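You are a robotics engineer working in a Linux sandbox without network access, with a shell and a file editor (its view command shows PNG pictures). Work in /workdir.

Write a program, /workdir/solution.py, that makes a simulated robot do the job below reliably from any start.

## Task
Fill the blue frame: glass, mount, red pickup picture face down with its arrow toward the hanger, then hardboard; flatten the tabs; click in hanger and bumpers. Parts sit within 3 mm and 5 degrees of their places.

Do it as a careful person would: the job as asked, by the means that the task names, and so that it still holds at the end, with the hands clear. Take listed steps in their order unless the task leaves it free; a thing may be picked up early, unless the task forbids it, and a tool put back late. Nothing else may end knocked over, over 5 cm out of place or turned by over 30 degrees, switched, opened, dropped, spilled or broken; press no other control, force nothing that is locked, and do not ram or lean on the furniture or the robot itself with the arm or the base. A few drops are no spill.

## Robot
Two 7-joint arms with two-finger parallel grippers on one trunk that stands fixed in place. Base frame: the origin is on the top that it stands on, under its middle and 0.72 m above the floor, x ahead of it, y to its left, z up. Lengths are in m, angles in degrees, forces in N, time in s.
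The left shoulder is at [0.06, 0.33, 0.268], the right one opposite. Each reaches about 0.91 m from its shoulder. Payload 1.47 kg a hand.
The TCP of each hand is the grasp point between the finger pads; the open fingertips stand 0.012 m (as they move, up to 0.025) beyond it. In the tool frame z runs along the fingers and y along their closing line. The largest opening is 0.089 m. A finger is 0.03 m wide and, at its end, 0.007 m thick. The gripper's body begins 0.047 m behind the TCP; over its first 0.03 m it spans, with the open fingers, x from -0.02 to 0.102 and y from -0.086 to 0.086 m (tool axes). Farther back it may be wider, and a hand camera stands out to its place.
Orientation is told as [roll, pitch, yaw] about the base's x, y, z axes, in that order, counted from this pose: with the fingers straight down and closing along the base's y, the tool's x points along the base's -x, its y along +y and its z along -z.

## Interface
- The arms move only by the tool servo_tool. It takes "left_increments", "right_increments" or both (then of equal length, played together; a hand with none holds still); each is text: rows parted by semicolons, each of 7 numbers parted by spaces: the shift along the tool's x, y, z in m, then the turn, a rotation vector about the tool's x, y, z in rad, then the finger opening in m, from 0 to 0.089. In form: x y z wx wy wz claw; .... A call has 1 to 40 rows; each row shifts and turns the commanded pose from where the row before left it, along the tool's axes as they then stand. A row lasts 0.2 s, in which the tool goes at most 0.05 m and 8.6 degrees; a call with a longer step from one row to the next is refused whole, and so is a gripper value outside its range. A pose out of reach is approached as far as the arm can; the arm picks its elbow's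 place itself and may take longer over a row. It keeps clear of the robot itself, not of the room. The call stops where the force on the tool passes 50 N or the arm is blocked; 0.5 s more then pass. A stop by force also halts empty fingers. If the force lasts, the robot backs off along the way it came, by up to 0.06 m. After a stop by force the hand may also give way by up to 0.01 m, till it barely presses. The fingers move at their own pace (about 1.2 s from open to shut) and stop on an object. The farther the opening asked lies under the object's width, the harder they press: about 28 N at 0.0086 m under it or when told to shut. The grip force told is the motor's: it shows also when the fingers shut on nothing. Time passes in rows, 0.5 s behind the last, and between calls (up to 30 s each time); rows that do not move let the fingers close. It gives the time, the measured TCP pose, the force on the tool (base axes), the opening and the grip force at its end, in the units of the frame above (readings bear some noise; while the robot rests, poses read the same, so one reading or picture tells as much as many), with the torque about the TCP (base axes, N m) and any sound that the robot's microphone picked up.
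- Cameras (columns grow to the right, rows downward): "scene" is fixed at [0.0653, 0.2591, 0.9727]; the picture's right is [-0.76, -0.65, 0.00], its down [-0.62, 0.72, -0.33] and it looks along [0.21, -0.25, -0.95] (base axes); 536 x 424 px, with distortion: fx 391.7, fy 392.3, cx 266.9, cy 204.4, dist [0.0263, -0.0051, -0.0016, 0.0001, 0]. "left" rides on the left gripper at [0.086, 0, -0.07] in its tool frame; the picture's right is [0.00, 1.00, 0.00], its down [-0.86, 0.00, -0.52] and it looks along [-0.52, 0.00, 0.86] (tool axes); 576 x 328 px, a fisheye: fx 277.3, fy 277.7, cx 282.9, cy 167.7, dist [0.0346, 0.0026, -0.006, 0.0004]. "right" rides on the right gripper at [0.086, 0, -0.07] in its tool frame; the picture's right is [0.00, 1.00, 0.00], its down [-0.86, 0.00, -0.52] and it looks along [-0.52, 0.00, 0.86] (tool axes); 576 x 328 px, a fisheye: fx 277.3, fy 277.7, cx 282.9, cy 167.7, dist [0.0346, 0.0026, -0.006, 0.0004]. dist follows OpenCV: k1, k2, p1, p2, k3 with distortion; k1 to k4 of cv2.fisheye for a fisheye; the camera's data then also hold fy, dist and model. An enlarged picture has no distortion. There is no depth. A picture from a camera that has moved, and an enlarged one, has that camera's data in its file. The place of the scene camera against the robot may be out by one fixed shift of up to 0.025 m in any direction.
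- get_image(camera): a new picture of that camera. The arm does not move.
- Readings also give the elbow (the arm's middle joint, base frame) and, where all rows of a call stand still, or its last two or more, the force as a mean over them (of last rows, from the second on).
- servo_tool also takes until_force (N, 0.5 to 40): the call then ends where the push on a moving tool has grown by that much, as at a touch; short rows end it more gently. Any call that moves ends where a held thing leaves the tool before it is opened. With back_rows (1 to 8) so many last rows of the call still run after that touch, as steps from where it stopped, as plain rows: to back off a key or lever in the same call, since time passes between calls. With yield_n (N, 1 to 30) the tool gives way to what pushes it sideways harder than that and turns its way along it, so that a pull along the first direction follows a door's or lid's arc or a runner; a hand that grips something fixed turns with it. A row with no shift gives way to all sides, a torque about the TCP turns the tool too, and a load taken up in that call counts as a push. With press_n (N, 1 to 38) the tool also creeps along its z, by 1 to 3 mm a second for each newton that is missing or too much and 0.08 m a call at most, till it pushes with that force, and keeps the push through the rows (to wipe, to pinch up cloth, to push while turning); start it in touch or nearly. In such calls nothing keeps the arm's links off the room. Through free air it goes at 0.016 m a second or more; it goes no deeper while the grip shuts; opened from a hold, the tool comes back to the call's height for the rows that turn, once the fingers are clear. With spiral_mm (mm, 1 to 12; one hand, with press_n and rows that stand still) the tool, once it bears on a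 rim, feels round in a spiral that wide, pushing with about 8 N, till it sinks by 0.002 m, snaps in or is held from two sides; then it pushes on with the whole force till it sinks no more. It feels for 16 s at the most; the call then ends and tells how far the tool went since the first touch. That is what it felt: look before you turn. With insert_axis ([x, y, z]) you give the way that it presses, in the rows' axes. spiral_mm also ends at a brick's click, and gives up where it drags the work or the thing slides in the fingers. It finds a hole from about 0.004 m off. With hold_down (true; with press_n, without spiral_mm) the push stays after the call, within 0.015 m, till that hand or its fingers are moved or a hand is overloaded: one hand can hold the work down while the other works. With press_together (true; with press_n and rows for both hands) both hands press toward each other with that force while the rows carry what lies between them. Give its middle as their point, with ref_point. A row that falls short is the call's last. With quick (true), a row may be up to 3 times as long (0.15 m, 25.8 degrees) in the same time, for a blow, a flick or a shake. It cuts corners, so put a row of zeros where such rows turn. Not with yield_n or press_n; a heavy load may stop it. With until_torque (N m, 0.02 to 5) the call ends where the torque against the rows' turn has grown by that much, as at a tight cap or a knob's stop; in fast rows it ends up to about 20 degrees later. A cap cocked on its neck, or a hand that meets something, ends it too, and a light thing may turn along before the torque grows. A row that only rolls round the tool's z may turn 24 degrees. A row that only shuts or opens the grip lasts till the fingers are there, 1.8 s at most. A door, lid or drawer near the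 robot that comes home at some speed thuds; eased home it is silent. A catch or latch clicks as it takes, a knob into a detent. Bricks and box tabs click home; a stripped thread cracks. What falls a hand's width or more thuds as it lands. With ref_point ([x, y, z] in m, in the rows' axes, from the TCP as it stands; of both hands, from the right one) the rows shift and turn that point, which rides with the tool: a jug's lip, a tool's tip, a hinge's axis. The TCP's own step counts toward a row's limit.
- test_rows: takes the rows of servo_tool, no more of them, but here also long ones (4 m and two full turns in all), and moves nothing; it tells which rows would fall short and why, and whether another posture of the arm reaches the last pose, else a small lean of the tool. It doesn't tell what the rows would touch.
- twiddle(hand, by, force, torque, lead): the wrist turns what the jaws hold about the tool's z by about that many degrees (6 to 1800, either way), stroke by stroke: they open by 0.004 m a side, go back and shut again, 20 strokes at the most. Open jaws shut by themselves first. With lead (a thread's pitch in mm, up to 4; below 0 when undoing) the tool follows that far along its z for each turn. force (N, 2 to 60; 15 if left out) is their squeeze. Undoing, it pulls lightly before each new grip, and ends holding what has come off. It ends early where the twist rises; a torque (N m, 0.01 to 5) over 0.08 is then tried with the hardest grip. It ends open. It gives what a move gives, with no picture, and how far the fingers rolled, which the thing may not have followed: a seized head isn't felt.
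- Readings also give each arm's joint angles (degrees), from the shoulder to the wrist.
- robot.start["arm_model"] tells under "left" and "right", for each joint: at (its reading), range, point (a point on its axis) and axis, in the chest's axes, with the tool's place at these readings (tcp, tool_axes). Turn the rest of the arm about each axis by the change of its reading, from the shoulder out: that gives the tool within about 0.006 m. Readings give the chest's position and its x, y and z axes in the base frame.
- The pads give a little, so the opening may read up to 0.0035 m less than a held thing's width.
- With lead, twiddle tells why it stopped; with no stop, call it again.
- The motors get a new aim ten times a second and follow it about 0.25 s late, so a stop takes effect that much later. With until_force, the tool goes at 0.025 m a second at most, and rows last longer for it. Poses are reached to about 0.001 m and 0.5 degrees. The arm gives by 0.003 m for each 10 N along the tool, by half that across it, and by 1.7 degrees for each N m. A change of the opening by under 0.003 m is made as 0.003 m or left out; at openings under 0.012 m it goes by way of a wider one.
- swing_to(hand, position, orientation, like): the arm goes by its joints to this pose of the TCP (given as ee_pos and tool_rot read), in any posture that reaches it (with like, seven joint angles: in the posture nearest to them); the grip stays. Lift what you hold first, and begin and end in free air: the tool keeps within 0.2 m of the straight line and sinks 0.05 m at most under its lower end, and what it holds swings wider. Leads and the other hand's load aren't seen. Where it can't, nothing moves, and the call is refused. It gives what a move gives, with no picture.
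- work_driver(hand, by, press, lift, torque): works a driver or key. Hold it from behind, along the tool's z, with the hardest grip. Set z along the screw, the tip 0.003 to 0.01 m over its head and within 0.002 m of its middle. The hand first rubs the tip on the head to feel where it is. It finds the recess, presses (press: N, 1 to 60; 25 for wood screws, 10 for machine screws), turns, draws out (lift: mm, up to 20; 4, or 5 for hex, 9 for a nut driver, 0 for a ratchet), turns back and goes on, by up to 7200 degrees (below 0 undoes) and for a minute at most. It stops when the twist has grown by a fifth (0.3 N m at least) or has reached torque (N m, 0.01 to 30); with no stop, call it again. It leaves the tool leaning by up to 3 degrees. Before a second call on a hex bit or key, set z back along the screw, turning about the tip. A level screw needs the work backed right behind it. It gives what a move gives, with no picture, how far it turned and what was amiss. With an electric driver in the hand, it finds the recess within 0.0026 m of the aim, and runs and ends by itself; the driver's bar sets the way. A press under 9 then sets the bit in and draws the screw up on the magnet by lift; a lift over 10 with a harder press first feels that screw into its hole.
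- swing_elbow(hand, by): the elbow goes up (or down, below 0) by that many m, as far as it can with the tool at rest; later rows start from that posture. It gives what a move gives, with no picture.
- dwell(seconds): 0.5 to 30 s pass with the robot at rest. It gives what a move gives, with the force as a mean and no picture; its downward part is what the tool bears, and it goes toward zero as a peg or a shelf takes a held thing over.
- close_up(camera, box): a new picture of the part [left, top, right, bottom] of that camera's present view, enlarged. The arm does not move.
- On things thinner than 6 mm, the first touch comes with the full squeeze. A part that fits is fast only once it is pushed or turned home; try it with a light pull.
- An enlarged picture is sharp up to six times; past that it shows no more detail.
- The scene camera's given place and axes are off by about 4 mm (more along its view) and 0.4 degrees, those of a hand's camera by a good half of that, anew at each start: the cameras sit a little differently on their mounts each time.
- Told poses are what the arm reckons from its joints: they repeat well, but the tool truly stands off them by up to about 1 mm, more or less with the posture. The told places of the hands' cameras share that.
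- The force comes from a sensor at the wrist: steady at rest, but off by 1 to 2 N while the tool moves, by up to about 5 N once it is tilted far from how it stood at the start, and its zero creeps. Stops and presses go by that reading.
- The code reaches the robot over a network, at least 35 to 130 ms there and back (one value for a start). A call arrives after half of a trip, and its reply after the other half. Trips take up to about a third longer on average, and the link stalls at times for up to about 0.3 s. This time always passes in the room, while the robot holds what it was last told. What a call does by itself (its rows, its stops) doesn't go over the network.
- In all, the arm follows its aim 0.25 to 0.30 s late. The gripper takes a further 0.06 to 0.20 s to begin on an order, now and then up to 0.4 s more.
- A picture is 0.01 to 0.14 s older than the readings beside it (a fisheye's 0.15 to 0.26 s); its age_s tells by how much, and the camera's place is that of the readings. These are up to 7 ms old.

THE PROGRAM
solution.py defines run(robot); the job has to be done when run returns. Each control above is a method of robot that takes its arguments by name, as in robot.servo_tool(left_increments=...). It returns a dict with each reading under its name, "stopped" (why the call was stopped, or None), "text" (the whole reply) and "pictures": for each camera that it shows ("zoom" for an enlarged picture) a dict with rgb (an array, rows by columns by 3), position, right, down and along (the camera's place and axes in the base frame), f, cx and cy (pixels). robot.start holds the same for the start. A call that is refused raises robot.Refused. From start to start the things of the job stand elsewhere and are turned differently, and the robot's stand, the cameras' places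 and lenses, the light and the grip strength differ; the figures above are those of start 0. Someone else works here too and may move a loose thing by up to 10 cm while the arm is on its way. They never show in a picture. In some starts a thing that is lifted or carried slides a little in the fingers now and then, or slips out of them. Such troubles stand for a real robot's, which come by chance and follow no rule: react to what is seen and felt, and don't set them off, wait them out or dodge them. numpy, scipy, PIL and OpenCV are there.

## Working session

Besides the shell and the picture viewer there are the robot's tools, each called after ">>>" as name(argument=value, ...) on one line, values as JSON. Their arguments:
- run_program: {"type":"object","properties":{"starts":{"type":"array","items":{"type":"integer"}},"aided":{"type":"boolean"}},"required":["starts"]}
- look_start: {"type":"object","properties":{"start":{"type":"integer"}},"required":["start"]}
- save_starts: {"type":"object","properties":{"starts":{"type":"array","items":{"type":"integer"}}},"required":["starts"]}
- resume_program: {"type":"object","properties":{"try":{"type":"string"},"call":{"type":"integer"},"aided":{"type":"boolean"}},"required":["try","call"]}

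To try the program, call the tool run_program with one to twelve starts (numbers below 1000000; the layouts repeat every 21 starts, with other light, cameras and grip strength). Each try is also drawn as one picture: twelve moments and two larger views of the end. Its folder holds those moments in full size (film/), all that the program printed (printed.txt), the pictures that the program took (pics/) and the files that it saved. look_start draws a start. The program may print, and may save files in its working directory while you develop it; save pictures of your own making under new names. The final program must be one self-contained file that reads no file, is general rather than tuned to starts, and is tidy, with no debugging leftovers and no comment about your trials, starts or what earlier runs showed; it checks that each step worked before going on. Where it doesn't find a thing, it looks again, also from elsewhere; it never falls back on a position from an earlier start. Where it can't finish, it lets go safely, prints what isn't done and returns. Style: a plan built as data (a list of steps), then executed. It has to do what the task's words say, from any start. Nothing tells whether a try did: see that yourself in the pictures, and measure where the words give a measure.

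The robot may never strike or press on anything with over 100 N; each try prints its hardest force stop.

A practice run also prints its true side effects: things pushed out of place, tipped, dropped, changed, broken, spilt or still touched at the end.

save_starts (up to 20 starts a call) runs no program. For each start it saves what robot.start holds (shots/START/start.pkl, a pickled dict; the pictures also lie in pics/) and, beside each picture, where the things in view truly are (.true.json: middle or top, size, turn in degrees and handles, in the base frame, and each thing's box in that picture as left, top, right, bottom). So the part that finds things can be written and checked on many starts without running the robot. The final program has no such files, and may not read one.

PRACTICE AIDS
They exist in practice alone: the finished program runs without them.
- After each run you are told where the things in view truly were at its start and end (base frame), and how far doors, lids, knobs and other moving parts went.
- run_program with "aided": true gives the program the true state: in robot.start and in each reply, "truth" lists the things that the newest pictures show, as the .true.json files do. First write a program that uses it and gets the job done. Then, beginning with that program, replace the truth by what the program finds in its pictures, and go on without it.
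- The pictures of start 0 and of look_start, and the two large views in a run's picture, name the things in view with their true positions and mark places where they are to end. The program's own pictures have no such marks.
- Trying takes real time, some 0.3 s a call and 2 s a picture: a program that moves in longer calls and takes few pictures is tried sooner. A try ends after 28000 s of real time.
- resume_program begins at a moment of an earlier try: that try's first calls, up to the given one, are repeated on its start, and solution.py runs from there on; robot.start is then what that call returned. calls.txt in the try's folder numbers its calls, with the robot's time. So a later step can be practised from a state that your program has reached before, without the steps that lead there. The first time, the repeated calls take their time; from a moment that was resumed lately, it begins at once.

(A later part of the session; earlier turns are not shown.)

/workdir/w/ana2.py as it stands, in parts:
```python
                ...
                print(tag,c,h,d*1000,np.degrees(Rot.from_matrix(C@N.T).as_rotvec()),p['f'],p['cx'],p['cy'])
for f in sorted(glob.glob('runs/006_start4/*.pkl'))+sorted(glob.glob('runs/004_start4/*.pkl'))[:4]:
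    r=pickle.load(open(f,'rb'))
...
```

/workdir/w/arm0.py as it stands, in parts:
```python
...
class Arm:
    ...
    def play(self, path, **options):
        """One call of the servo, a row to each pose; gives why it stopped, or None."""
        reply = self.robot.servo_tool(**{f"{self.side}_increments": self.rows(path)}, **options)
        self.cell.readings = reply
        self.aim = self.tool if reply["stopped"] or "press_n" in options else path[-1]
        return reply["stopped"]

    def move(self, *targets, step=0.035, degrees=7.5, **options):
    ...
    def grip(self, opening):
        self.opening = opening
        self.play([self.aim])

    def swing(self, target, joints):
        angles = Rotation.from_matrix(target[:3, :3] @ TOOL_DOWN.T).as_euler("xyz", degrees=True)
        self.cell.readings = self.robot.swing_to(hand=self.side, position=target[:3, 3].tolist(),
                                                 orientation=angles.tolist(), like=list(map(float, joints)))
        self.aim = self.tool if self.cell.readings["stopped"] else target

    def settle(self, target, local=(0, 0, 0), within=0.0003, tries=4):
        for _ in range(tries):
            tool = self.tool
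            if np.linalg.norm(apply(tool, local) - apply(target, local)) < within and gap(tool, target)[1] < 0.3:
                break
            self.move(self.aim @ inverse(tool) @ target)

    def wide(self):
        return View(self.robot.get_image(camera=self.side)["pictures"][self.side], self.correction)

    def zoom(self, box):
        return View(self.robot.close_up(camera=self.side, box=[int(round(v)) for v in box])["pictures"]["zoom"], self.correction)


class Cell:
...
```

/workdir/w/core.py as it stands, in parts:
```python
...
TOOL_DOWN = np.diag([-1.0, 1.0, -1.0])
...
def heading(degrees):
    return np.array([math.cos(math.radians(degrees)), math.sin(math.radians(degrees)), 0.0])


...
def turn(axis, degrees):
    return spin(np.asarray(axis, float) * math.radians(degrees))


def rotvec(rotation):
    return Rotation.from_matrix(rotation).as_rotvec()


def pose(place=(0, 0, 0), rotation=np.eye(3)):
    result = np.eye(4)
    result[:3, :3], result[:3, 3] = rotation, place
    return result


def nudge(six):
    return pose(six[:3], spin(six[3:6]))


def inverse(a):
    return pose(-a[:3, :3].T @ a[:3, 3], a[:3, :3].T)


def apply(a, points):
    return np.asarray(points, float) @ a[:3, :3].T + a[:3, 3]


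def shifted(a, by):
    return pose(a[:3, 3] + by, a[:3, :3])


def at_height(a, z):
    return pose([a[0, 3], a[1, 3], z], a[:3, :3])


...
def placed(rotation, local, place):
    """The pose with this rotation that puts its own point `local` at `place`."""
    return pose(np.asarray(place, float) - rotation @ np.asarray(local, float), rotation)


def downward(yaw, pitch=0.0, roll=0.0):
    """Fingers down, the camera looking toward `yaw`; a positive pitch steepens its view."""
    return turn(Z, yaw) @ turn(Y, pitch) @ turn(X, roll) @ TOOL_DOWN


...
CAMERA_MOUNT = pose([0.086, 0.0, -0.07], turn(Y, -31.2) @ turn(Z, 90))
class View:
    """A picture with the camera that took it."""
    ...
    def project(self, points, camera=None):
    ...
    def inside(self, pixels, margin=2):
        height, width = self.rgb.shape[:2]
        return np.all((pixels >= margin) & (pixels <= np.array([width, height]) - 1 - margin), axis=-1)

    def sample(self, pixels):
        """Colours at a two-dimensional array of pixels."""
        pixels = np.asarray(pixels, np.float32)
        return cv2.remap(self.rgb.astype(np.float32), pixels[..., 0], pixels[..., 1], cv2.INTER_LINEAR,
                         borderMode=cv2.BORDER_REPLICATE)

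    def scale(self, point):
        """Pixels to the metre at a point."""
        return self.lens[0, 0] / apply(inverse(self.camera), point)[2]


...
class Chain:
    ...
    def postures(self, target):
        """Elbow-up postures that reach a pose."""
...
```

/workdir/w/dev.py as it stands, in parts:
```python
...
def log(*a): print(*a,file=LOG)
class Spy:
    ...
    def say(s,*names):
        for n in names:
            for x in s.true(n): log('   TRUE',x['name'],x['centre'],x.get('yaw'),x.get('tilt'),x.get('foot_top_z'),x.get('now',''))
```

```bash
cd /workdir; cat $(ls -d runs/*_start4 | tail -1)/log.txt
```

```text
x cmd [0. 0. 0.] [0. 0. 0.] got [ 0.  -0.2 -0.1] [ 0.19 -0.12 -0.2 ]
x cmd [0.3 0.  0. ] [0. 0. 0.] got [ 0.  -0.2 -0.2] [ 0.19 -0.12 -0.2 ]
x cmd [0.6 0.  0. ] [0. 0. 0.] got [ 0.  -0.2 -0.2] [ 0.19 -0.12 -0.2 ]
x cmd [0.9 0.  0. ] [0. 0. 0.] got [ 1.  -0.1 -0.2] [ 0.19 -0.12 -0.2 ]
x cmd [1.2 0.  0. ] [0. 0. 0.] got [ 0.9 -0.2 -0.2] [ 0.19 -0.12 -0.2 ]
x cmd [1.5 0.  0. ] [0. 0. 0.] got [ 0.9 -0.2 -0.2] [ 0.19 -0.12 -0.2 ]
x cmd [1.8 0.  0. ] [0. 0. 0.] got [ 2.1  0.1 -0.4] [ 0.19 -0.12 -0.2 ]
x cmd [2.1 0.  0. ] [0. 0. 0.] got [ 2.   0.  -0.3] [ 0.19 -0.12 -0.2 ]
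x cmd [2.4 0.  0. ] [0. 0. 0.] got [ 2.   0.1 -0.3] [ 0.19 -0.12 -0.2 ]
x cmd [2.1 0.  0. ] [0. 0. 0.] got [ 2.   0.  -0.3] [ 0.19 -0.12 -0.2 ]
x cmd [1.8 0.  0. ] [0. 0. 0.] got [ 2.   0.1 -0.4] [ 0.19 -0.12 -0.2 ]
x cmd [1.5 0.  0. ] [0. 0. 0.] got [ 2.   0.1 -0.4] [ 0.19 -0.12 -0.2 ]
x cmd [1.2 0.  0. ] [0. 0. 0.] got [ 1.1 -0.1 -0.4] [ 0.24 -0.21 -0.2 ]
x cmd [0.9 0.  0. ] [0. 0. 0.] got [ 1.1  0.  -0.4] [ 0.19 -0.12 -0.2 ]
x cmd [0.6 0.  0. ] [0. 0. 0.] got [ 1.1  0.  -0.4] [ 0.19 -0.12 -0.2 ]
x cmd [0.3 0.  0. ] [0. 0. 0.] got [ 0.  -0.2 -0.4] [ 0.24 -0.21 -0.2 ]
x cmd [0. 0. 0.] [0. 0. 0.] got [ 0.  -0.2 -0.4] [ 0.19 -0.12 -0.2 ]
z cmd [0. 0. 0.] [0. 0. 0.] got [ 0.  -0.2 -0.4] [ 0.19 -0.12 -0.2 ]
z cmd [0.  0.  0.3] [0. 0. 0.] got [ 0.2 -0.2  0.7] [ 0.24 -0.21 -0.2 ]
z cmd [0.  0.  0.6] [0. 0. 0.] got [ 0.1 -0.2  0.5] [ 0.19 -0.12 -0.2 ]
z cmd [0.  0.  0.9] [0. 0. 0.] got [ 0.1 -0.2  0.5] [ 0.19 -0.12 -0.2 ]
z cmd [0.  0.  1.2] [0. 0. 0.] got [ 0.  -0.2  1.5] [ 0.19 -0.12 -0.2 ]
z cmd [0.  0.  1.5] [0. 0. 0.] got [ 0.  -0.2  1.4] [ 0.19 -0.12 -0.2 ]
z cmd [0.  0.  1.8] [0. 0. 0.] got [ 0.  -0.2  1.4] [ 0.19 -0.12 -0.2 ]
rx cmd [0. 0. 0.] [0. 0. 0.] got [ 0.  -0.2  0.3] [ 0.19 -0.12 -0.2 ]
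rx cmd [0. 0. 0.] [ 0.15  0.   -0.  ] got [ 0.  -0.2  0.4] [ 0.19 -0.12 -0.2 ]
rx cmd [0. 0. 0.] [ 0.3  0.  -0. ] got [ 0.  -0.2  0.4] [ 0.19 -0.12 -0.2 ]
rx cmd [0. 0. 0.] [0.45 0.   0.  ] got [ 0.  -0.2  0.4] [ 0.19 -0.12 -0.2 ]
rx cmd [0. 0. 0.] [0.6 0.  0. ] got [-0.2 -0.2  0.2] [ 0.68 -0.18 -0.2 ]
rx cmd [0. 0. 0.] [ 0.75 -0.    0.  ] got [-0.3 -0.1  0.1] [ 0.68 -0.18 -0.2 ]
rx cmd [0. 0. 0.] [ 0.9  0.  -0. ] got [-0.3 -0.1  0.1] [ 0.68 -0.18 -0.2 ]
rx cmd [0. 0. 0.] [1.05 0.   0.  ] got [-0.4 -0.1  0. ] [ 1.27 -0.2  -0.21]
x via up cmd [0. 0. 0.] [0. 0. 0.] got [-0.3  0.3  0.3] [ 0.19 -0.12 -0.1 ]
x via up cmd [0.3 0.  0. ] [0. 0. 0.] got [0.3 0.6 0.1] [ 0.19 -0.12 -0.2 ]
x via up cmd [0.6 0.  0. ] [0. 0. 0.] got [0.6 0.3 0.5] [ 0.27 -0.07 -0.2 ]
x via up cmd [0.9 0.  0. ] [0. 0. 0.] got [ 1.  -0.3 -0.1] [ 0.27 -0.07 -0.2 ]
x via up cmd [1.2 0.  0. ] [0. 0. 0.] got [ 1.   0.5 -0.2] [ 0.27 -0.07 -0.2 ]
x via up cmd [1.5 0.  0. ] [0. 0. 0.] got [ 1.2 -0.1  0. ] [ 0.27 -0.07 -0.2 ]
x via up cmd [1.8 0.  0. ] [0. 0. 0.] got [1.8 0.4 0.4] [ 0.19 -0.12 -0.2 ]
x via up cmd [2.1 0.  0. ] [0. 0. 0.] got [2.6 0.3 0.1] [ 0.27 -0.07 -0.2 ]
x swing cmd [0. 0. 0.] [0. 0. 0.] got [-0.1 -0.7  0.3] [ 0.24 -0.21 -0.2 ]
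x swing cmd [0.3 0.  0. ] [0. 0. 0.] got [ 0.  -0.6  0.2] [ 0.19 -0.12 -0.2 ]
x swing cmd [0.6 0.  0. ] [0. 0. 0.] got [ 0.  -0.6  0.2] [ 0.19 -0.12 -0.2 ]
x swing cmd [0.9 0.  0. ] [0. 0. 0.] got [ 1.3 -0.3 -0.2] [ 0.19 -0.12 -0.2 ]
x swing cmd [1.2 0.  0. ] [0. 0. 0.] got [ 1.2 -0.4 -0.1] [ 0.19 -0.12 -0.2 ]
x swing cmd [1.5 0.  0. ] [0. 0. 0.] got [ 1.2 -0.4 -0.1] [ 0.19 -0.12 -0.2 ]
x swing cmd [1.8 0.  0. ] [0. 0. 0.] got [ 2.1 -0.4  0.1] [ 0.19 -0.12 -0.2 ]
x swing cmd [2.1 0.  0. ] [0. 0. 0.] got [ 2.1 -0.5  0.1] [ 0.19 -0.12 -0.2 ]
x until cmd [0. 0. 0.] [0. 0. 0.] got [ 0.  -0.4 -0.5] [ 0.27 -0.07 -0.2 ]
x until cmd [0.3 0.  0. ] [0. 0. 0.] got [ 0.2  0.7 -0.3] [ 0.19 -0.12 -0.2 ]
x until cmd [0.6 0.  0. ] [0. 0. 0.] got [ 0.6  0.3 -0.3] [ 0.19 -0.12 -0.2 ]
x until cmd [0.9 0.  0. ] [0. 0. 0.] got [ 1.1  0.2 -0.8] [ 0.19 -0.12 -0.2 ]
x until cmd [1.2 0.  0. ] [0. 0. 0.] got [ 1.2  0.2 -0.6] [ 0.27 -0.07 -0.2 ]
x until cmd [1.5 0.  0. ] [0. 0. 0.] got [ 1.4  0.2 -1.2] [ 0.27 -0.07 -0.2 ]
x until cmd [1.8 0.  0. ] [0. 0. 0.] got [ 2.3  0.5 -0.4] [ 0.19 -0.12 -0.2 ]
x until cmd [2.1 0.  0. ] [0. 0. 0.] got [ 1.7  0.5 -1. ] [ 0.27 -0.07 -0.2 ]
```

```bash
cd /workdir; cat > w/off.py <<'E'
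import glob,pickle,sys,os
exec(open('/workdir/w/core.py').read())
np.set_printoptions(precision=2, suppress=True, linewidth=170)
def load(run,n=None):
    out=[]
    for f in sorted(glob.glob(f'/workdir/runs/{run}/p[0-9]*.pkl')):
        k=int(os.path.basename(f)[1:-4])
        if n is not None and k not in n: continue
        d=pickle.load(open(f,'rb')); d['n']=k
        if d['camera']!='scene':
            r=d['read']; h=d['camera']
            d['tool']=pose(r[h+'_ee_pos'],Rotation.from_euler('xyz',r[h+'_tool_rot'],degrees=True).as_matrix()@TOOL_DOWN)
        out.append(d)
    return out
def six(T): return np.r_[T[:3,3]*1000,np.degrees(rotvec(T[:3,:3]))]
E
cat > w/ana3.py <<'E'
exec(open('/workdir/w/off.py').read())
def find_hole(view, centre, radius, normal=Z):
    px = view.project(centre); s=view.scale(centre); r=int(radius*s*1.6+0.004*s)
    if not view.inside(px, r): return None
    x,y=np.round(px).astype(int)
    patch=view.rgb[y-r:y+r+1,x-r:x+r+1,2].astype(float)
    bg=np.percentile(patch,60); 
    n,lab,st,cen=cv2.connectedComponentsWithStats((patch<0.45*bg).astype(np.uint8))
    ring=view.project(centre+radius*np.array([heading(a) for a in range(0,360,15)])); area=cv2.contourArea(ring.astype(np.float32))
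    best=[i for i in range(1,n) if 0.5*area<st[i,4]<1.6*area and st[i,0]>0 and st[i,1]>0 and st[i,0]+st[i,2]<2*r+1 and st[i,1]+st[i,3]<2*r+1]
    if len(best)!=1: return None
    m=(lab==best[0]).astype(np.uint8); m1=cv2.dilate(m,np.ones((5,5))); m2=cv2.dilate(m,np.ones((9,9)))
    bg=np.median(patch[(m2>0)&(m1==0)]); lo=np.percentile(patch[m>0],20)
    w=np.clip((bg-patch)/(bg-lo),0,1)*m1; w=np.clip((w-0.15)/0.7,0,1)
    yy,xx=np.mgrid[-r:r+1,-r:r+1]
    return np.array([x+(w*xx).sum()/w.sum(),y+(w*yy).sum()/w.sum()]), radius*np.sqrt(w.sum()/area)
H=np.array([[0.1015,0.0765,0],[-0.1015,0.0765,0],[0.1015,-0.0765,0],[-0.1015,-0.0765,0],[0.016,0.0765,0],[-0.016,0.0765,0]])
F0=pose([0.295,0.01,0.02],turn(Z,-90))
if __name__=='__main__':
  for run in ('007_start4','007_start3'):
    P=load(run)
    for side in('left','right'):
        obs=[]
        for d in P:
            if d['camera']!=side or 'dist' in d['pic']: continue
            v=View(d['pic'])
            if run[-1]=='4': print(side,six(inverse(d['tool']@CAMERA_MOUNT)@v.told),v.lens[0,0],end=' ')
            rr=[]
            for i,h in enumerate(H):
                o=find_hole(v,apply(F0,h),0.0023)
                if o: obs.append((v,i,o[0])); rr.append(o[1]*1000)
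            if run[-1]=='4': print(np.array(rr))
        def res(x):
            C=nudge(x[:6]); F=F0@nudge(x[6:12]); Hh=H.copy(); Hh[:4,:2]+=np.sign(H[:4,:2])*x[12:14]; Hh[4:,:2]+=np.sign(H[4:,:2])*x[14:16]
            return np.concatenate([(v.project(apply(F,Hh[i]),v.told@C)-p)/v.scale(apply(F,H[i]))*1000 for v,i,p in obs])
        r=least_squares(res,np.zeros(16),x_scale=0.001)
        print(run,side,len(obs),'rms mm',np.sqrt(np.mean(r.fun**2)).round(3),'cam',six(nudge(r.x[:6])),'frame',six(nudge(r.x[6:12])),'holes',r.x[12:]*1000)
E
python3 w/ana3.py
```

```text
left [-0.9   0.8  -0.05  0.01  0.05  0.06] 414.2 [2.42 2.36 2.42 2.39 1.99 1.98]
left [-0.97  1.11  0.11 -0.02 -0.02 -0.05] 414.2 [2.43 2.42 2.42 2.4  2.02 2.03]
left [-1.08  1.08 -0.3   0.09 -0.01  0.01] 414.2 [2.39 2.42 2.4  2.43 1.99 2.  ]
left [-0.99  0.9  -0.04  0.04  0.    0.04] 414.2 [2.38 2.41 2.37 2.36 2.02 2.04]
left [-0.91  0.78 -0.25  0.02 -0.04  0.04] 414.2 [2.4  2.43 2.05 2.04]
left [-0.72  1.15 -0.36  0.08  0.05  0.03] 414.2 [2.41 2.33 2.42 2.34 1.96 1.96]
left [-0.97  0.97 -0.12  0.11  0.01  0.04] 414.2 [2.4  2.34 2.39 2.39 1.95]
007_start4 left 39 rms mm 0.078 cam [ 2.1  -1.03  2.2   0.13 -0.02  0.16] frame [-0.1  -0.28 -0.38 -0.04  0.02 -0.11] holes [-0.66 -0.6  -0.02  0.37]
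right [ 0.72  0.02 -0.41  0.02 -0.07  0.02] 414.2 [2.5  2.49 2.49 2.53 2.08 2.1 ]
right [ 0.82 -0.24 -0.16 -0.06 -0.01 -0.01] 414.2 [2.53 2.52 2.52 2.51 2.11 2.12]
right [ 0.52  0.17 -0.48  0.07  0.05  0.03] 414.2 [2.52 2.48 2.54 2.5  2.09 2.11]
right [ 0.43 -0.05 -0.17  0.02  0.   -0.  ] 414.2 [2.48 2.52 2.46 2.52 2.13 2.13]
right [ 0.8  -0.05 -0.17  0.03 -0.07 -0.03] 414.2 [2.49 2.52 2.13 2.13]
right [ 0.65 -0.32 -0.02  0.04 -0.06 -0.03] 414.2 [2.41 2.51 2.46 2.52 2.05 2.06]
right [ 0.6  -0.34 -0.38  0.14  0.02  0.05] 414.2 [2.48 2.47 2.5  2.51 2.05]
007_start4 right 39 rms mm 0.115 cam [-0.96  0.47  3.63 -0.2   0.11 -0.03] frame [ 0.11 -0.21 -0.18 -0.08 -0.03  0.15] holes [-0.86 -0.75 -0.06  0.24]
007_start3 left 39 rms mm 0.139 cam [ 0.58 -0.39 -2.82  0.08 -0.03 -0.01] frame [-0.94 -0.22  0.16 -0.17 -0.01  0.12] holes [-0.72 -0.66 -0.01  0.31]
007_start3 right 15 rms mm 0.112 cam [-0.02  3.24  5.65 -0.19  0.07 -0.19] frame [-0.23 -0.63  0.34 -0.17 -0.02  0.13] holes [-0.44 -0.52 -0.02  0.64]
```

```bash
cd /workdir; cat > w/ana4.py <<'E'
exec(open('/workdir/w/ana3.py').read().split("if __name__")[0])
H[:4,:2]=np.sign(H[:4,:2])*[0.101,0.076]; H[4:,1]=0.077
import json
def ld(run,n):
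    p=json.load(open(f'runs/{run}/pics/{n}.json')); p['rgb']=cv2.imread(f'runs/{run}/pics/{n}.png')[:,:,::-1].copy(); return p
C=nudge([0.0021,-0.00103,0.0022,*np.radians([0.13,-0.02,0.16])])
F=F0@nudge([-0.0001,-0.00028,-0.0003,*np.radians([-0.04,0.02,-0.11])])
def edges(v,a,b,along):
    t=np.linspace(0,1,int(np.linalg.norm(np.subtract(b,a))/0.00005)+1)
    pts=np.array(a)+t[:,None]*(np.subtract(b,a)); g=pts[None]+np.linspace(-1,1,21)[:,None,None]*np.array(along)
    px=v.project(apply(F,g)); prof=v.sample(px).mean(0)[:,2]
    from scipy.ndimage import gaussian_filter1d as G
    d=G(prof,2,order=1); e=apply(inverse(F),v.eye)
    out=[(pts[i],d[i]) for i in range(2,len(d)-2) if abs(d[i])>0.35 and abs(d[i])>=abs(d[i-1]) and abs(d[i])>abs(d[i+1])]
    print('eye',e*1000)
    for p,s in out: print('   ',p*1000,round(s,1))
for run,n in (('004_start4','006_zoom'),('004_start4','011_zoom')):
    v=View(ld(run,n),C); print(n)
    edges(v,[0.07,0.035,0],[0.07,0.095,0],[0.003,0,0])
v=View(ld('006_start4','028_zoom'),C); edges(v,[0.08,-0.045,0],[0.116,-0.045,0],[0,0.003,0]); edges(v,[0.075,-0.055,0],[0.075,-0.095,0],[0.003,0,0])
v=View(ld('004_start4','006_zoom'),C); edges(v,[0.075,0.04,0],[0.1,0.04,0],[0,0.003,0])
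v=View(ld('004_start4','005_zoom'),C); edges(v,[0.075,0.03,0],[0.12,0.03,0],[0,0.01,0]); edges(v,[-0.075,0.03,0],[-0.12,0.03,0],[0,0.01,0]);edges(v,[0.03,0.05,0],[0.03,0.095,0],[0.008,0,0]); edges(v,[0.03,-0.05,0],[0.03,-0.095,0],[0.008,0,0])
E
python3 w/ana4.py
```

```text
006_zoom
eye [ -1.29  -0.22 247.5 ]
    [70.  51.2  0. ] -0.9
    [70.  53.5  0. ] -1.0
    [70.   57.55  0.  ] 2.5
    [70.   58.25  0.  ] 5.1
    [70.   58.75  0.  ] -0.6
    [70.   60.35  0.  ] -2.5
    [70. 64.  0.] 1.2
    [70.   64.65  0.  ] 0.4
    [70.   66.25  0.  ] 4.2
    [70.   67.55  0.  ] 7.2
    [70.   70.15  0.  ] 0.4
    [70.   71.55  0.  ] -0.4
    [70.   75.65  0.  ] -0.4
    [70.   77.45  0.  ] 0.6
    [70.  78.1  0. ] -0.5
    [70.   79.65  0.  ] 0.7
    [70.  80.9  0. ] -0.5
    [70.  82.6  0. ] -0.5
    [70.  88.3  0. ] -6.5
011_zoom
eye [  -1.5  -178.27  172.39]
    [70.   42.95  0.  ] 2.0
    [70.  46.7  0. ] 3.2
    [70.  47.4  0. ] -0.5
    [70.  48.8  0. ] -1.8
    [70.   64.15  0.  ] 4.5
    [70.   65.95  0.  ] -0.5
    [70.   66.45  0.  ] 6.7
    [70.  67.1  0. ] -0.7
    [70.  77.3  0. ] -0.5
    [70.   78.75  0.  ] 0.6
    [70.   86.35  0.  ] -1.4
    [70.   87.35  0.  ] -1.5
eye [ 94.54  23.61 191.73]
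    [ 83.85 -45.     0.  ] -1.4
    [ 84.75 -45.     0.  ] 9.0
    [ 86.8 -45.    0. ] -0.5
    [ 87.8 -45.    0. ] -0.4
    [ 89. -45.   0.] -2.9
    [ 90.2 -45.    0. ] 4.6
    [ 91.2 -45.    0. ] 4.9
    [ 91.95 -45.     0.  ] -0.4
    [ 92.55 -45.     0.  ] 0.5
    [ 98.05 -45.     0.  ] -0.4
    [100.25 -45.     0.  ] -0.4
    [101. -45.   0.] 0.6
    [101.65 -45.     0.  ] -0.4
    [105.85 -45.     0.  ] 0.5
    [107.8 -45.    0. ] -0.5
eye [ 94.54  23.61 191.73]
    [ 75.  -55.8   0. ] 3.6
    [ 75.  -57.9   0. ] -0.4
    [ 75.  -58.5   0. ] -0.6
    [ 75.   -58.85   0.  ] 7.0
    [ 75.   -59.25   0.  ] -0.9
    [ 75.   -64.85   0.  ] 0.7
    [ 75.   -65.25   0.  ] -12.5
    [ 75.  -65.6   0. ] 1.8
    [ 75.  -66.9   0. ] 2.6
    [ 75.  -70.5   0. ] 0.7
    [ 75.  -71.1   0. ] -0.6
    [ 75.  -75.5   0. ] -0.4
    [ 75.   -76.25   0.  ] 0.4
    [ 75.  -77.7   0. ] 0.4
    [ 75.  -78.3   0. ] -0.4
    [ 75.   -78.95   0.  ] 0.4
    [ 75.  -79.8   0. ] -0.4
    [ 75.   -84.45   0.  ] 0.4
    [ 75.  -87.5   0. ] -5.3
    [ 75.  -90.7   0. ] 0.5
eye [ -1.29  -0.22 247.5 ]
    [77.45 40.    0.  ] -2.2
    [80.3 40.   0. ] 2.0
    [81.25 40.    0.  ] 7.3
    [82.2 40.   0. ] -0.4
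    [85.5 40.   0. ] -2.0
    [90.15 40.    0.  ] 4.6
    [91.55 40.    0.  ] 5.0
    [93.7 40.   0. ] -0.4
eye [ -1.29  -0.42 247.8 ]
    [77.75 30.    0.  ] -1.4
    [81.36 30.    0.  ] 5.0
    [82.46 30.    0.  ] -0.5
    [85.51 30.    0.  ] -1.7
    [87.06 30.    0.  ] -0.4
    [90.27 30.    0.  ] 2.5
    [90.62 30.    0.  ] 2.4
    [91.72 30.    0.  ] 3.3
    [94.22 30.    0.  ] -0.4
    [103.03  30.     0.  ] 0.4
    [109.24  30.     0.  ] -0.4
    [112.34  30.     0.  ] -4.8
eye [ -1.29  -0.42 247.8 ]
    [-81.36  30.     0.  ] 4.4
    [-82.96  30.     0.  ] -0.5
    [-84.01  30.     0.  ] -0.5
    [-87.06  30.     0.  ] -1.4
    [-90.17  30.     0.  ] 4.1
    [-91.72  30.     0.  ] 0.7
    [-99.48  30.     0.  ] -0.5
    [-100.53   30.      0.  ] 0.4
    [-111.94   30.      0.  ] -3.8
eye [ -1.29  -0.42 247.8 ]
    [30.   51.05  0.  ] -1.0
    [30.  53.1  0. ] -0.8
    [30.   57.76  0.  ] 2.7
    [30.   58.86  0.  ] -0.6
    [30.   60.36  0.  ] -1.2
    [30.   61.91  0.  ] -0.4
    [30.   63.97  0.  ] 0.9
    [30.   66.02  0.  ] 3.3
    [30.   67.57  0.  ] 4.8
    [30.   68.12  0.  ] -0.6
    [30.   70.17  0.  ] 0.7
    [30.   71.22  0.  ] -0.6
    [30.   88.24  0.  ] -4.5
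eye [ -1.29  -0.42 247.8 ]
    [ 30.   -56.86   0.  ] 2.3
    [ 30.   -59.96   0.  ] -0.4
    [ 30.   -61.51   0.  ] -0.5
    [ 30.   -65.12   0.  ] 2.0
    [ 30.   -66.12   0.  ] -0.7
    [ 30.   -75.43   0.  ] 0.4
    [ 30.   -75.98   0.  ] -0.4
    [ 30.   -86.79   0.  ] -4.5
    [ 30.   -89.34   0.  ] 0.7
```

```bash
cd /workdir; cat > w/e6.py <<'E'
def tip(w): return 0.012+0.055*(math.sqrt(1-(w/0.11-0.148)**2)-0.75)
def run(robot):
    robot=Spy(robot); c=Cell(robot); a=c.left; b=c.right
    F=pose([0.295,0.01,0.02],turn(Z,-90)); U,V=F[:3,0],F[:3,1]
    T=placed(downward(-270+0,-15),apply(CAMERA_MOUNT,[0,0,0.3]),[0.31,0.01,0.04]); T=placed(downward(90,-35),apply(CAMERA_MOUNT,[0,0,0.33]),[0.31,0.01,0.04])
    T=shifted(T,-Y*0.03)
    b.swing(T,b.chain.postures(T)[0])
    T0=pose([0.39,0.2,0.1],downward(90)); a.swing(shifted(T0,Z*0.12),a.chain.postures(shifted(T0,Z*0.12))[0])
    for w in (0.0,0.05):
        a.grip(w); a.move(pose([0.41,0.18,0.035],downward(90)))
        a.move(shifted(a.aim,-Z*0.03),until_force=3,step=0.002); a.play([a.aim]*3); a.move(shifted(a.aim,Z*0.02))
    a.move(at_height(a.aim,0.2))
    floor=-0.009
    for name,x,t in (('glass',0.332,0.002),('mount',0.294,0.0015),('picture',0.256,0.001),('hardboard',0.218,0.003)):
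        G=pose([x,0.27,0.139],downward(90))
        a.opening=0.022
        H=at_height(G,0.19); a.move(at_height(a.aim,0.2)); a.swing(H,a.chain.postures(H)[0]); a.move(G,step=0.02); a.grip(0.0)
        a.move(H,step=0.015); robot.say(name)
        a.move(shifted(H,-Y*0.2))
        lam=30; R=turn(np.cross(Z,V),lam)@downward(90)
        low=np.array([-0.015,0,0.135])
        O=apply(F,[0,-0.0665+0.002+t/2,floor])
        a.move(placed(R,low,O+Z*0.035+V*0.005),placed(R,low,O+Z*0.013))
        a.settle(placed(R,low,O+Z*0.013),low,0.0006,2)
        a.zoom([233,0,333,100])
        a.move(placed(R,low,O-Z*0.004),until_force=2,step=0.002)
        log('   lower edge',apply(inverse(F),apply(a.tool,low))*1000); a.zoom([233,0,333,100])
        w=0.04; a.grip(w); robot.say(name); b.wide(); robot.say(name)
        side=np.sign(R[:,1]@V); L=0.13
        path=[]
        th1=math.degrees(math.asin((0.012-floor)/L))
        for th in np.linspace(50,th1,14):
            e=0.006+0.008*(th-th1)/(50-th1)
            E=O+L*(math.cos(math.radians(th))*V+math.sin(math.radians(th))*Z)
            path.append(placed(R,[-0.015,side*w/2,tip(w)-e],E))
        a.move(*path[:9]); b.zoom([180,60,400,280]); robot.say(name)
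        a.move(*path[9:]); b.zoom([180,60,400,280]); robot.say(name)
        a.move(shifted(a.aim,V*0.012),step=0.002); b.zoom([180,60,400,280]); robot.say(name,'frame')
        log(a.cell.readings['text'][-300:])
        a.move(shifted(a.aim,Z*0.1)); a.zoom([130,0,436,300]); robot.say(name,'frame')
        floor+=t
E
cat w/core.py w/arm0.py w/dev.py w/e6.py > solution.py
```

```text
(no output)
```

>>> run_program(starts=[4], aided=true)

```text
start 4: the program ran to its end; ended at 126 s after 101 calls; force stops 0; side effects: none; picture: runs/009_start4/film.png
truly, at the start (base frame, m): blue frame middle [0.295, 0.01, 0.011], turned 90.0 degrees; glass pane middle [0.332, 0.285, 0.069], turned 90.0 degrees; window mount middle [0.294, 0.285, 0.069], turned 90.0 degrees; red pickup picture middle [0.256, 0.285, 0.069], turned 90.0 degrees; small hardboard back middle [0.218, 0.285, 0.069], turned 90.0 degrees; wall bumper middle [0.389, -0.174, 0.008], turned -91.0 degrees; wall bumper middle [0.146, -0.228, 0.008], turned 132.0 degrees; wall bumper middle [0.194, -0.208, 0.008], turned -108.0 degrees; wall bumper middle [0.187, -0.254, 0.008], turned 74.0 degrees; brass hanger middle [0.178, -0.151, 0.006], turned 9.0 degrees; left steel tab middle [0.295, -0.083, 0.026], turned to 100.0 degrees (shut 0.0, open 100.0); right steel tab middle [0.295, 0.103, 0.026], turned to 100.0 degrees (shut 0.0, open 100.0); far left steel tab middle [0.227, -0.04, 0.026], turned to 100.0 degrees (shut 0.0, open 100.0); far right steel tab middle [0.227, 0.06, 0.026], turned to 100.0 degrees (shut 0.0, open 100.0); scrap tray middle [0.29, -0.5, 0.013], turned 90.0 degrees
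truly, at the end (base frame, m): blue frame middle [0.295, 0.01, 0.011], turned 90.0 degrees; glass pane middle [0.294, 0.011, 0.011], turned 90.0 degrees; window mount middle [0.294, 0.011, 0.013], turned 90.0 degrees; red pickup picture middle [0.294, 0.01, 0.014], turned 90.0 degrees; small hardboard back middle [0.294, 0.01, 0.016], turned 90.0 degrees; wall bumper middle [0.389, -0.174, 0.008], turned -91.0 degrees; wall bumper middle [0.146, -0.228, 0.008], turned 132.0 degrees; wall bumper middle [0.194, -0.208, 0.008], turned -108.0 degrees; wall bumper middle [0.187, -0.254, 0.008], turned 74.0 degrees; brass hanger middle [0.178, -0.151, 0.006], turned 9.0 degrees; near left steel tab middle [0.363, -0.04, 0.026], turned to 100.0 degrees (shut 0.0, open 100.0); near right steel tab middle [0.363, 0.06, 0.026], turned to 100.0 degrees (shut 0.0, open 100.0); left steel tab middle [0.295, -0.083, 0.026], turned to 100.0 degrees (shut 0.0, open 100.0); right steel tab middle [0.295, 0.103, 0.026], turned to 100.0 degrees (shut 0.0, open 100.0); far left steel tab middle [0.227, -0.04, 0.026], turned to 100.0 degrees (shut 0.0, open 100.0); far right steel tab middle [0.227, 0.06, 0.026], turned to 100.0 degrees (shut 0.0, open 100.0)
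truly, parts that move: left steel tab turns from 0 (shut) to 100 (open) degrees: 100 at the start, 100 to 100 on the way, 100 at the end; right steel tab turns from 0 (shut) to 100 (open) degrees: 100 at the start, 100 to 100 on the way, 100 at the end; far left steel tab turns from 0 (shut) to 100 (open) degrees: 100 at the start, 100 to 100 on the way, 100 at the end; far right steel tab turns from 0 (shut) to 100 (open) degrees: 100 at the start, 100 to 100 on the way, 100 at the end; near left steel tab turns from 0 (shut) to 100 (open) degrees: 100 at the start, 100 to 100 on the way, 100 at the end; near right steel tab turns from 0 (shut) to 100 (open) degrees: 100 at the start, 100 to 100 on the way, 100 at the end
```

```bash
cd /workdir; R=$(ls -d runs/*_start4 | tail -1); grep -v -E "^(left|right|chest|[^#]*_)" $R/log.txt | sed 's/ q \[.*\] {/ {/; s/ q \[[^]]*\]//' | grep -v close_up | cut -c1-230 | head -90
```

```text
#1 4.9 swing r [0.3098, -0.2115, 0.1649] [0.1, -35.0, 89.9] F [-0.2, -0.3, 0.4] T [-0.01, -0.03, -0.01] w 0.0887 0.1   
#2 7.0 swing l [0.3903, 0.2002, 0.2202] [0.1, 0.2, 89.9] F [0.1, 0.1, 0.4] T [-0.01, 0.01, 0.01] w 0.0887 0.1   
#3 9.1 servo l [0.3899, 0.2002, 0.2194] [0.1, 0.1, 90.0] F [0.0, 0.3, 0.4] T [-0.04, -0.01, 0.01] w 0.0 23.0   
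#4 10.9 servo l [0.4093, 0.1805, 0.0347] [0.2, 0.1, 90.0] F [-0.1, -0.1, 0.4] T [0.02, -0.02, 0.01] w 0.0 22.8   
#5 13.0 servo l [0.4101, 0.1801, 0.0244] [0.1, 0.1, 90.0] F [0.0, 0.0, 0.7] T [0.01, 0.03, 0.01] w 0.0 22.5 {'until_force': 3} stopped in row 8 (left hand): the force on the tool changed by as much as was asked; the commanded pose
#6 14.3 servo l [0.4101, 0.1801, 0.0244] [0.1, 0.1, 90.0] F [-0.2, 0.0, 0.5] T [0.01, -0.01, 0.01] w 0.0 22.7   
#7 15.1 servo l [0.4092, 0.1804, 0.0445] [0.1, 0.1, 90.0] F [0.0, 0.4, 0.2] T [-0.05, 0.01, 0.0] w 0.0 22.9   
#8 16.7 servo l [0.4094, 0.1804, 0.0445] [0.1, 0.1, 90.0] F [-0.1, 0.4, 0.2] T [-0.06, -0.01, 0.0] w 0.0493 0.0   
#9 17.5 servo l [0.4098, 0.1802, 0.0353] [0.1, 0.1, 90.0] F [0.0, 0.0, 0.3] T [0.0, -0.01, 0.0] w 0.0493 0.0   
#10 19.7 servo l [0.4102, 0.1801, 0.0229] [0.1, 0.1, 89.9] F [-0.2, 0.0, 1.0] T [0.0, 0.01, 0.01] w 0.0493 0.1 {'until_force': 3} stopped in row 8 (left hand): the force on the tool changed by as much as was asked; the commanded p
#11 20.9 servo l [0.4102, 0.1801, 0.0229] [0.1, 0.1, 90.0] F [-0.1, 0.0, 0.8] T [-0.01, 0.01, 0.01] w 0.0493 0.1   
#12 21.7 servo l [0.4093, 0.1806, 0.0428] [0.1, 0.2, 89.9] F [0.3, 0.2, 0.5] T [-0.03, 0.04, 0.0] w 0.0493 0.0   
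#13 23.4 servo l [0.4086, 0.1797, 0.2002] [-0.2, -0.2, 89.9] F [0.4, 0.2, 0.0] T [-0.02, 0.06, 0.01] w 0.0493 0.0   
#14 24.8 servo l [0.4091, 0.1795, 0.1998] [-0.2, -0.2, 90.0] F [0.3, -0.2, 0.2] T [0.04, 0.05, 0.01] w 0.0223 0.2   
#15 26.2 swing l [0.3316, 0.2706, 0.1899] [0.0, 0.0, 90.1] F [0.4, 0.0, 0.4] T [0.01, 0.06, 0.01] w 0.0223 0.1   
#16 27.4 servo l [0.3322, 0.2703, 0.1386] [0.1, 0.0, 90.1] F [0.1, 0.5, 0.3] T [-0.07, 0.01, 0.0] w 0.0223 0.0   
#17 28.6 servo l [0.3321, 0.2703, 0.1384] [0.1, 0.0, 90.0] F [0.0, 0.4, 0.4] T [-0.04, -0.02, -0.01] w 0.002 24.6   
#18 30.1 servo l [0.3326, 0.2694, 0.1908] [0.1, 0.0, 90.1] F [0.0, 0.0, -0.8] T [-0.01, 0.0, 0.0] w 0.002 24.6   
   TRUE glass pane [0.332, 0.284, 0.121] 90.0 90 [0.056, 0.186] 
#19 32.7 servo l [0.3325, 0.0708, 0.1905] [0.1, 0.0, 90.1] F [0.0, 0.3, -0.8] T [-0.06, 0.0, 0.0] w 0.002 24.4   
#20 34.5 servo l [0.2988, -0.0041, 0.1409] [30.0, -0.2, 90.0] F [0.3, 0.1, -0.9] T [-0.03, -0.02, 0.02] w 0.002 24.8   
#21 36.1 servo l [0.2991, -0.0063, 0.1417] [29.9, 0.3, 90.0] F [-0.2, 0.3, -0.8] T [-0.06, -0.09, 0.03] w 0.002 24.8   
#22 36.9 servo l [0.299, -0.0053, 0.1397] [30.4, -0.1, 90.0] F [0.1, 0.5, -0.7] T [-0.08, -0.06, 0.05] w 0.002 24.9   
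#24 39.5 servo l [0.2993, -0.0049, 0.1261] [30.4, 0.0, 89.9] F [0.2, 0.2, 0.4] T [-0.03, 0.01, 0.02] w 0.002 24.0 {'until_force': 2} stopped in row 9 (left hand): the force on the tool changed by as much as was asked; the commande
   lower edge [ -0.22 -63.99 -10.34]
#26 41.2 servo l [0.2992, -0.0049, 0.1261] [29.9, 0.0, 89.9] F [0.0, 0.3, -0.3] T [-0.05, -0.02, 0.03] w 0.04 0.5   
   TRUE glass pane [0.272, 0.01, 0.061] 90.0 129 [0.01, 0.112] 
#27 get_image {'camera': 'right'}
   TRUE glass pane [0.272, 0.01, 0.061] 90.0 129 [0.01, 0.112] 
#28 43.9 servo l [0.3402, -0.0046, 0.0895] [29.8, 0.0, 89.9] F [0.3, 0.0, 0.0] T [-0.04, -0.05, 0.04] w 0.04 0.3   
   TRUE glass pane [0.289, 0.011, 0.038] 90.0 156 [0.01, 0.065] 
#30 45.6 servo l [0.3515, -0.0047, 0.0592] [29.9, -0.1, 89.9] F [-0.1, 0.3, 0.4] T [-0.05, -0.04, 0.04] w 0.04 0.0   
   TRUE glass pane [0.294, 0.011, 0.011] 90.0 180 [0.01, 0.012] 
#32 47.5 servo l [0.3634, -0.0046, 0.0585] [29.9, -0.1, 89.9] F [0.1, 0.3, -0.2] T [-0.05, 0.02, 0.04] w 0.04 0.1   
   TRUE glass pane [0.294, 0.011, 0.011] 90.0 180 [0.01, 0.012] 
   TRUE blue frame [0.295, 0.01, 0.011] 90.0 0 [0.002, 0.02] 
: 0.0887
#34 48.9 servo l [0.363, -0.0044, 0.1588] [29.6, 0.0, 89.9] F [-0.1, 0.3, -0.2] T [-0.04, 0.01, 0.03] w 0.04 0.0   
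   TRUE glass pane [0.294, 0.011, 0.011] 90.0 180 [0.01, 0.012] 
   TRUE blue frame [0.295, 0.01, 0.011] 90.0 0 [0.002, 0.02] 
#36 50.0 servo l [0.3627, -0.0044, 0.2015] [29.5, 0.1, 89.9] F [-0.1, 0.3, 0.4] T [-0.05, -0.04, 0.04] w 0.022 0.0   
#37 52.1 swing l [0.2941, 0.2701, 0.1897] [0.1, 0.2, 90.2] F [0.4, -0.3, 0.3] T [0.04, 0.05, 0.01] w 0.022 0.0   
#38 53.3 servo l [0.294, 0.27, 0.1394] [0.2, 0.1, 90.2] F [-0.4, 0.2, 0.4] T [-0.02, -0.06, 0.01] w 0.022 0.0   
#39 54.7 servo l [0.294, 0.2701, 0.1392] [0.2, 0.1, 90.2] F [-0.1, -0.1, 0.5] T [0.0, -0.05, 0.01] w 0.0017 24.3   
#40 56.2 servo l [0.2942, 0.2699, 0.1901] [0.2, 0.1, 90.2] F [0.2, 0.0, 0.0] T [-0.01, 0.03, 0.0] w 0.0017 24.2   
   TRUE window mount [0.294, 0.285, 0.12] 90.0 90 [0.055, 0.185] 
#41 58.8 servo l [0.2936, 0.071, 0.19] [0.2, 0.1, 90.2] F [0.3, 0.4, 0.3] T [-0.06, 0.04, 0.01] w 0.0017 23.5   
#42 60.4 servo l [0.2993, -0.0041, 0.1434] [30.1, 0.1, 90.0] F [-0.4, 0.4, 0.4] T [-0.05, -0.1, 0.04] w 0.0017 24.6   
#43 62.0 servo l [0.2982, -0.0059, 0.1433] [30.0, 0.1, 90.0] F [0.2, 0.3, 0.2] T [-0.04, 0.0, 0.03] w 0.0017 24.3   
#44 62.9 servo l [0.2992, -0.0048, 0.1418] [30.1, 0.1, 90.0] F [-0.1, 0.3, 0.1] T [-0.04, -0.04, 0.03] w 0.0017 24.4   
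#46 65.3 servo l [0.2997, -0.0049, 0.1292] [30.1, 0.1, 90.0] F [0.2, 0.4, 0.3] T [-0.05, 0.03, 0.03] w 0.0017 23.8 {'until_force': 2} stopped in row 9 (left hand): the force on the tool changed by as much as was asked; the command
   lower edge [  0.1  -63.    -7.62]
#48 66.8 servo l [0.2986, -0.005, 0.1289] [30.1, 0.1, 90.0] F [-0.3, 0.2, 0.3] T [-0.03, -0.06, 0.02] w 0.04 0.1   
   TRUE window mount [0.272, 0.01, 0.063] 90.0 129 [0.012, 0.115] 
#49 get_image {'camera': 'right'}
   TRUE window mount [0.272, 0.01, 0.063] 90.0 129 [0.012, 0.115] 
#50 69.3 servo l [0.3397, -0.0047, 0.09] [30.1, 0.1, 90.0] F [0.0, 0.4, 0.2] T [-0.06, -0.04, 0.04] w 0.04 0.1   
   TRUE window mount [0.289, 0.011, 0.039] 90.0 156 [0.012, 0.066] 
#52 71.0 servo l [0.351, -0.0044, 0.0584] [30.1, 0.1, 90.0] F [-0.2, 0.3, 0.5] T [-0.04, -0.08, 0.03] w 0.04 0.2   
   TRUE window mount [0.293, 0.011, 0.022] 90.0 172 [0.012, 0.032] 
#54 72.9 servo l [0.3626, -0.0051, 0.0585] [30.1, 0.1, 90.0] F [-0.1, 0.3, 0.2] T [-0.05, -0.03, 0.03] w 0.04 0.1   
   TRUE window mount [0.294, 0.011, 0.013] 90.0 180 [0.012, 0.014] 
   TRUE blue frame [0.295, 0.01, 0.011] 90.0 0 [0.002, 0.02] 
 0.0887
#56 74.2 servo l [0.3623, -0.0048, 0.1585] [29.7, 0.0, 90.0] F [0.0, 0.7, 0.1] T [-0.09, 0.0, 0.05] w 0.04 0.1   
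   TRUE window mount [0.294, 0.011, 0.013] 90.0 180 [0.012, 0.014] 
   TRUE blue frame [0.295, 0.01, 0.011] 90.0 0 [0.002, 0.02] 
#58 75.3 servo l [0.3626, -0.005, 0.2013] [29.6, 0.1, 90.0] F [0.5, -0.1, 0.4] T [0.01, 0.05, 0.0] w 0.022 0.0   
#59 77.6 swing l [0.256, 0.2704, 0.1896] [0.1, 0.0, 90.2] F [0.1, 0.1, 0.5] T [-0.01, 0.01, 0.01] w 0.022 0.1   
#60 78.8 servo l [0.2564, 0.2698, 0.1388] [0.3, 0.0, 90.2] F [0.1, 0.1, 0.1] T [-0.01, 0.01, 0.01] w 0.022 0.1   
#61 80.2 servo l [0.2562, 0.2699, 0.1386] [-0.2, 0.0, 90.2] F [-0.1, 0.3, 0.2] T [-0.05, -0.01, 0.01] w 0.0012 24.1   
#62 81.7 servo l [0.2561, 0.27, 0.1905] [-0.2, 0.0, 90.2] F [0.2, 0.3, 0.1] T [-0.05, 0.02, 0.0] w 0.0012 23.4   
   TRUE red pickup picture [0.256, 0.285, 0.121] 90.0 90 [0.056, 0.186] 
#63 84.4 servo l [0.2568, 0.0704, 0.1903] [-0.2, 0.0, 90.2] F [-0.1, 0.0, -0.1] T [-0.01, -0.02, 0.01] w 0.0012 24.0   
#64 86.8 servo l [0.2989, -0.0054, 0.145] [30.0, 0.1, 89.9] F [0.1, 0.3, 0.7] T [-0.05, -0.06, 0.03] w 0.0012 24.0   
#65 87.6 servo l [0.2978, -0.0053, 0.1434] [30.0, 0.1, 89.9] F [0.3, 0.3, 0.1] T [-0.04, 0.02, 0.03] w 0.0012 23.4   
#66 88.4 servo l [0.2992, -0.0041, 0.1449] [30.0, -0.4, 90.4] F [0.1, 0.4, -0.1] T [-0.06, 0.0, 0.04] w 0.0012 23.9   
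#68 91.1 servo l [0.299, -0.0058, 0.1298] [30.1, 0.0, 89.8] F [0.2, 0.5, 0.7] T [-0.03, 0.06, 0.03] w 0.0012 23.5 {'until_force': 2} stopped in row 9 (left hand): the force on the tool changed by as much as was asked; the commande
   lower edge [  0.56 -63.65  -7.  ]
#70 92.6 servo l [0.2989, -0.0058, 0.1298] [30.1, 0.0, 89.8] F [0.4, 0.4, 0.1] T [-0.06, 0.02, 0.05] w 0.04 0.0   
   TRUE red pickup picture [0.272, 0.009, 0.064] 90.0 129 [0.013, 0.115] 
#71 get_image {'camera': 'right'}
   TRUE red pickup picture [0.272, 0.009, 0.064] 90.0 129 [0.013, 0.115] 
#72 95.1 servo l [0.3396, -0.0041, 0.0908] [30.2, 0.0, 90.3] F [0.0, 0.1, 0.0] T [-0.03, -0.03, 0.01] w 0.04 0.5   
   TRUE red pickup picture [0.289, 0.01, 0.04] 90.0 156 [0.013, 0.067] 
#74 96.8 servo l [0.3514, -0.0045, 0.0581] [30.2, 0.0, 90.3] F [0.5, 0.1, 0.5] T [-0.03, 0.0, 0.02] w 0.04 0.2   
   TRUE red pickup picture [0.293, 0.01, 0.022] 90.0 173 [0.013, 0.031] 
#76 98.7 servo l [0.3632, -0.0039, 0.0576] [30.2, 0.0, 90.3] F [0.0, -0.1, 0.5] T [0.0, -0.04, 0.0] w 0.04 0.1   
   TRUE red pickup picture [0.294, 0.01, 0.014] 90.0 180 [0.014, 0.015] 
   TRUE blue frame [0.295, 0.01, 0.011] 90.0 0 [0.002, 0.02] 
```

```bash
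cd /workdir; cat > w/pk.py <<'E'
# pk.py run cols scale n1 n2 ... -> w/t.png
import sys,pickle,numpy as np,cv2,os,glob
run=sys.argv[1]
if not os.path.isdir(run): run=sorted(glob.glob(f'/workdir/runs/*{run}'))[-1]
cols=int(sys.argv[2]); S=float(sys.argv[3]); ims=[]
ns=sys.argv[4:]
if not ns: ns=[os.path.basename(f)[1:-4] for f in sorted(glob.glob(run+'/p[0-9]*.pkl'))]
for n in ns:
    im=pickle.load(open(f'{run}/p{int(n):03d}.pkl','rb'))['pic']['rgb'][:,:,::-1]
    im=(255*(im/255.)**float(os.environ.get('G',0.75))).astype(np.uint8)
    im=cv2.resize(im,None,fx=S,fy=S,interpolation=cv2.INTER_AREA)
    cv2.putText(im,str(n),(4,14),0,0.5,(0,255,255),1); ims.append(im)
H=max(i.shape[0] for i in ims); W=max(i.shape[1] for i in ims)
rows=-(-len(ims)//cols); T=np.zeros((rows*H,cols*W,3),np.uint8)
for k,i in enumerate(ims): T[k//cols*H:k//cols*H+i.shape[0],k%cols*W:k%cols*W+i.shape[1]]=i
cv2.imwrite('/workdir/w/t.png',T)
E
cat > w/lg.sh <<'E'
#!/bin/bash
R=$(ls -d /workdir/runs/*$1 | tail -1)
sed 's/ q \[[^]]*\]//; s/the force on the tool changed by as much as was asked; the commanded pose is now the measured one/TOUCH/; s/stopped in row/row/; s/ (left hand)//; s/ (right hand)//' $R/log.txt | grep -v -E "close_up|get_image" | cut -c1-${W:-220}
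E
chmod +x w/lg.sh; ls runs/009_start4/*.pkl | xargs -n1 basename | tr '\n' ' '; python3 w/pk.py 009_start4 4 0.6 29 35 45 57 67 79 89 101
cat > w/e7.py <<'E'
def run(robot):
    robot=Spy(robot); c=Cell(robot); a=c.left; b=c.right
    F=pose([0.295,0.01,0.02],turn(Z,-90)); U,V=F[:3,0],F[:3,1]
    a.grip(0.0)
    for nm,loc,out,z in (('near left',[0.05,0.0665,0],V,0.004),('near right',[-0.05,0.0665,0],V,0.007)):
        P=apply(F,loc); R=downward(90); tipp=[0,0,0.025]
        a.move(placed(R,tipp,P+out*0.016+Z*0.04),placed(R,tipp,P+out*0.016+Z*z))
        for k in range(12):
            a.move(shifted(a.aim,-out*0.002),step=0.001); b.wide(); robot.say(nm,'frame')
        a.move(shifted(a.aim,-out*0.002))
        for k in range(int(z*1000)+5):
            a.move(shifted(a.aim,-Z*0.001)); robot.say(nm)
        a.move(shifted(a.aim,Z*0.04)); b.zoom([180,60,400,280]); robot.say(nm,'frame')
E
cat w/core.py w/arm0.py w/dev.py w/e7.py > solution.py
```

```text
p023.pkl p025.pkl p027.pkl p029.pkl p031.pkl p033.pkl p035.pkl p045.pkl p047.pkl p049.pkl p051.pkl p053.pkl p055.pkl p057.pkl p067.pkl p069.pkl p071.pkl p073.pkl p075.pkl p077.pkl p079.pkl p089.pkl p091.pkl p093.pkl p095.pkl p097.pkl p099.pkl p101.pkl 
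```

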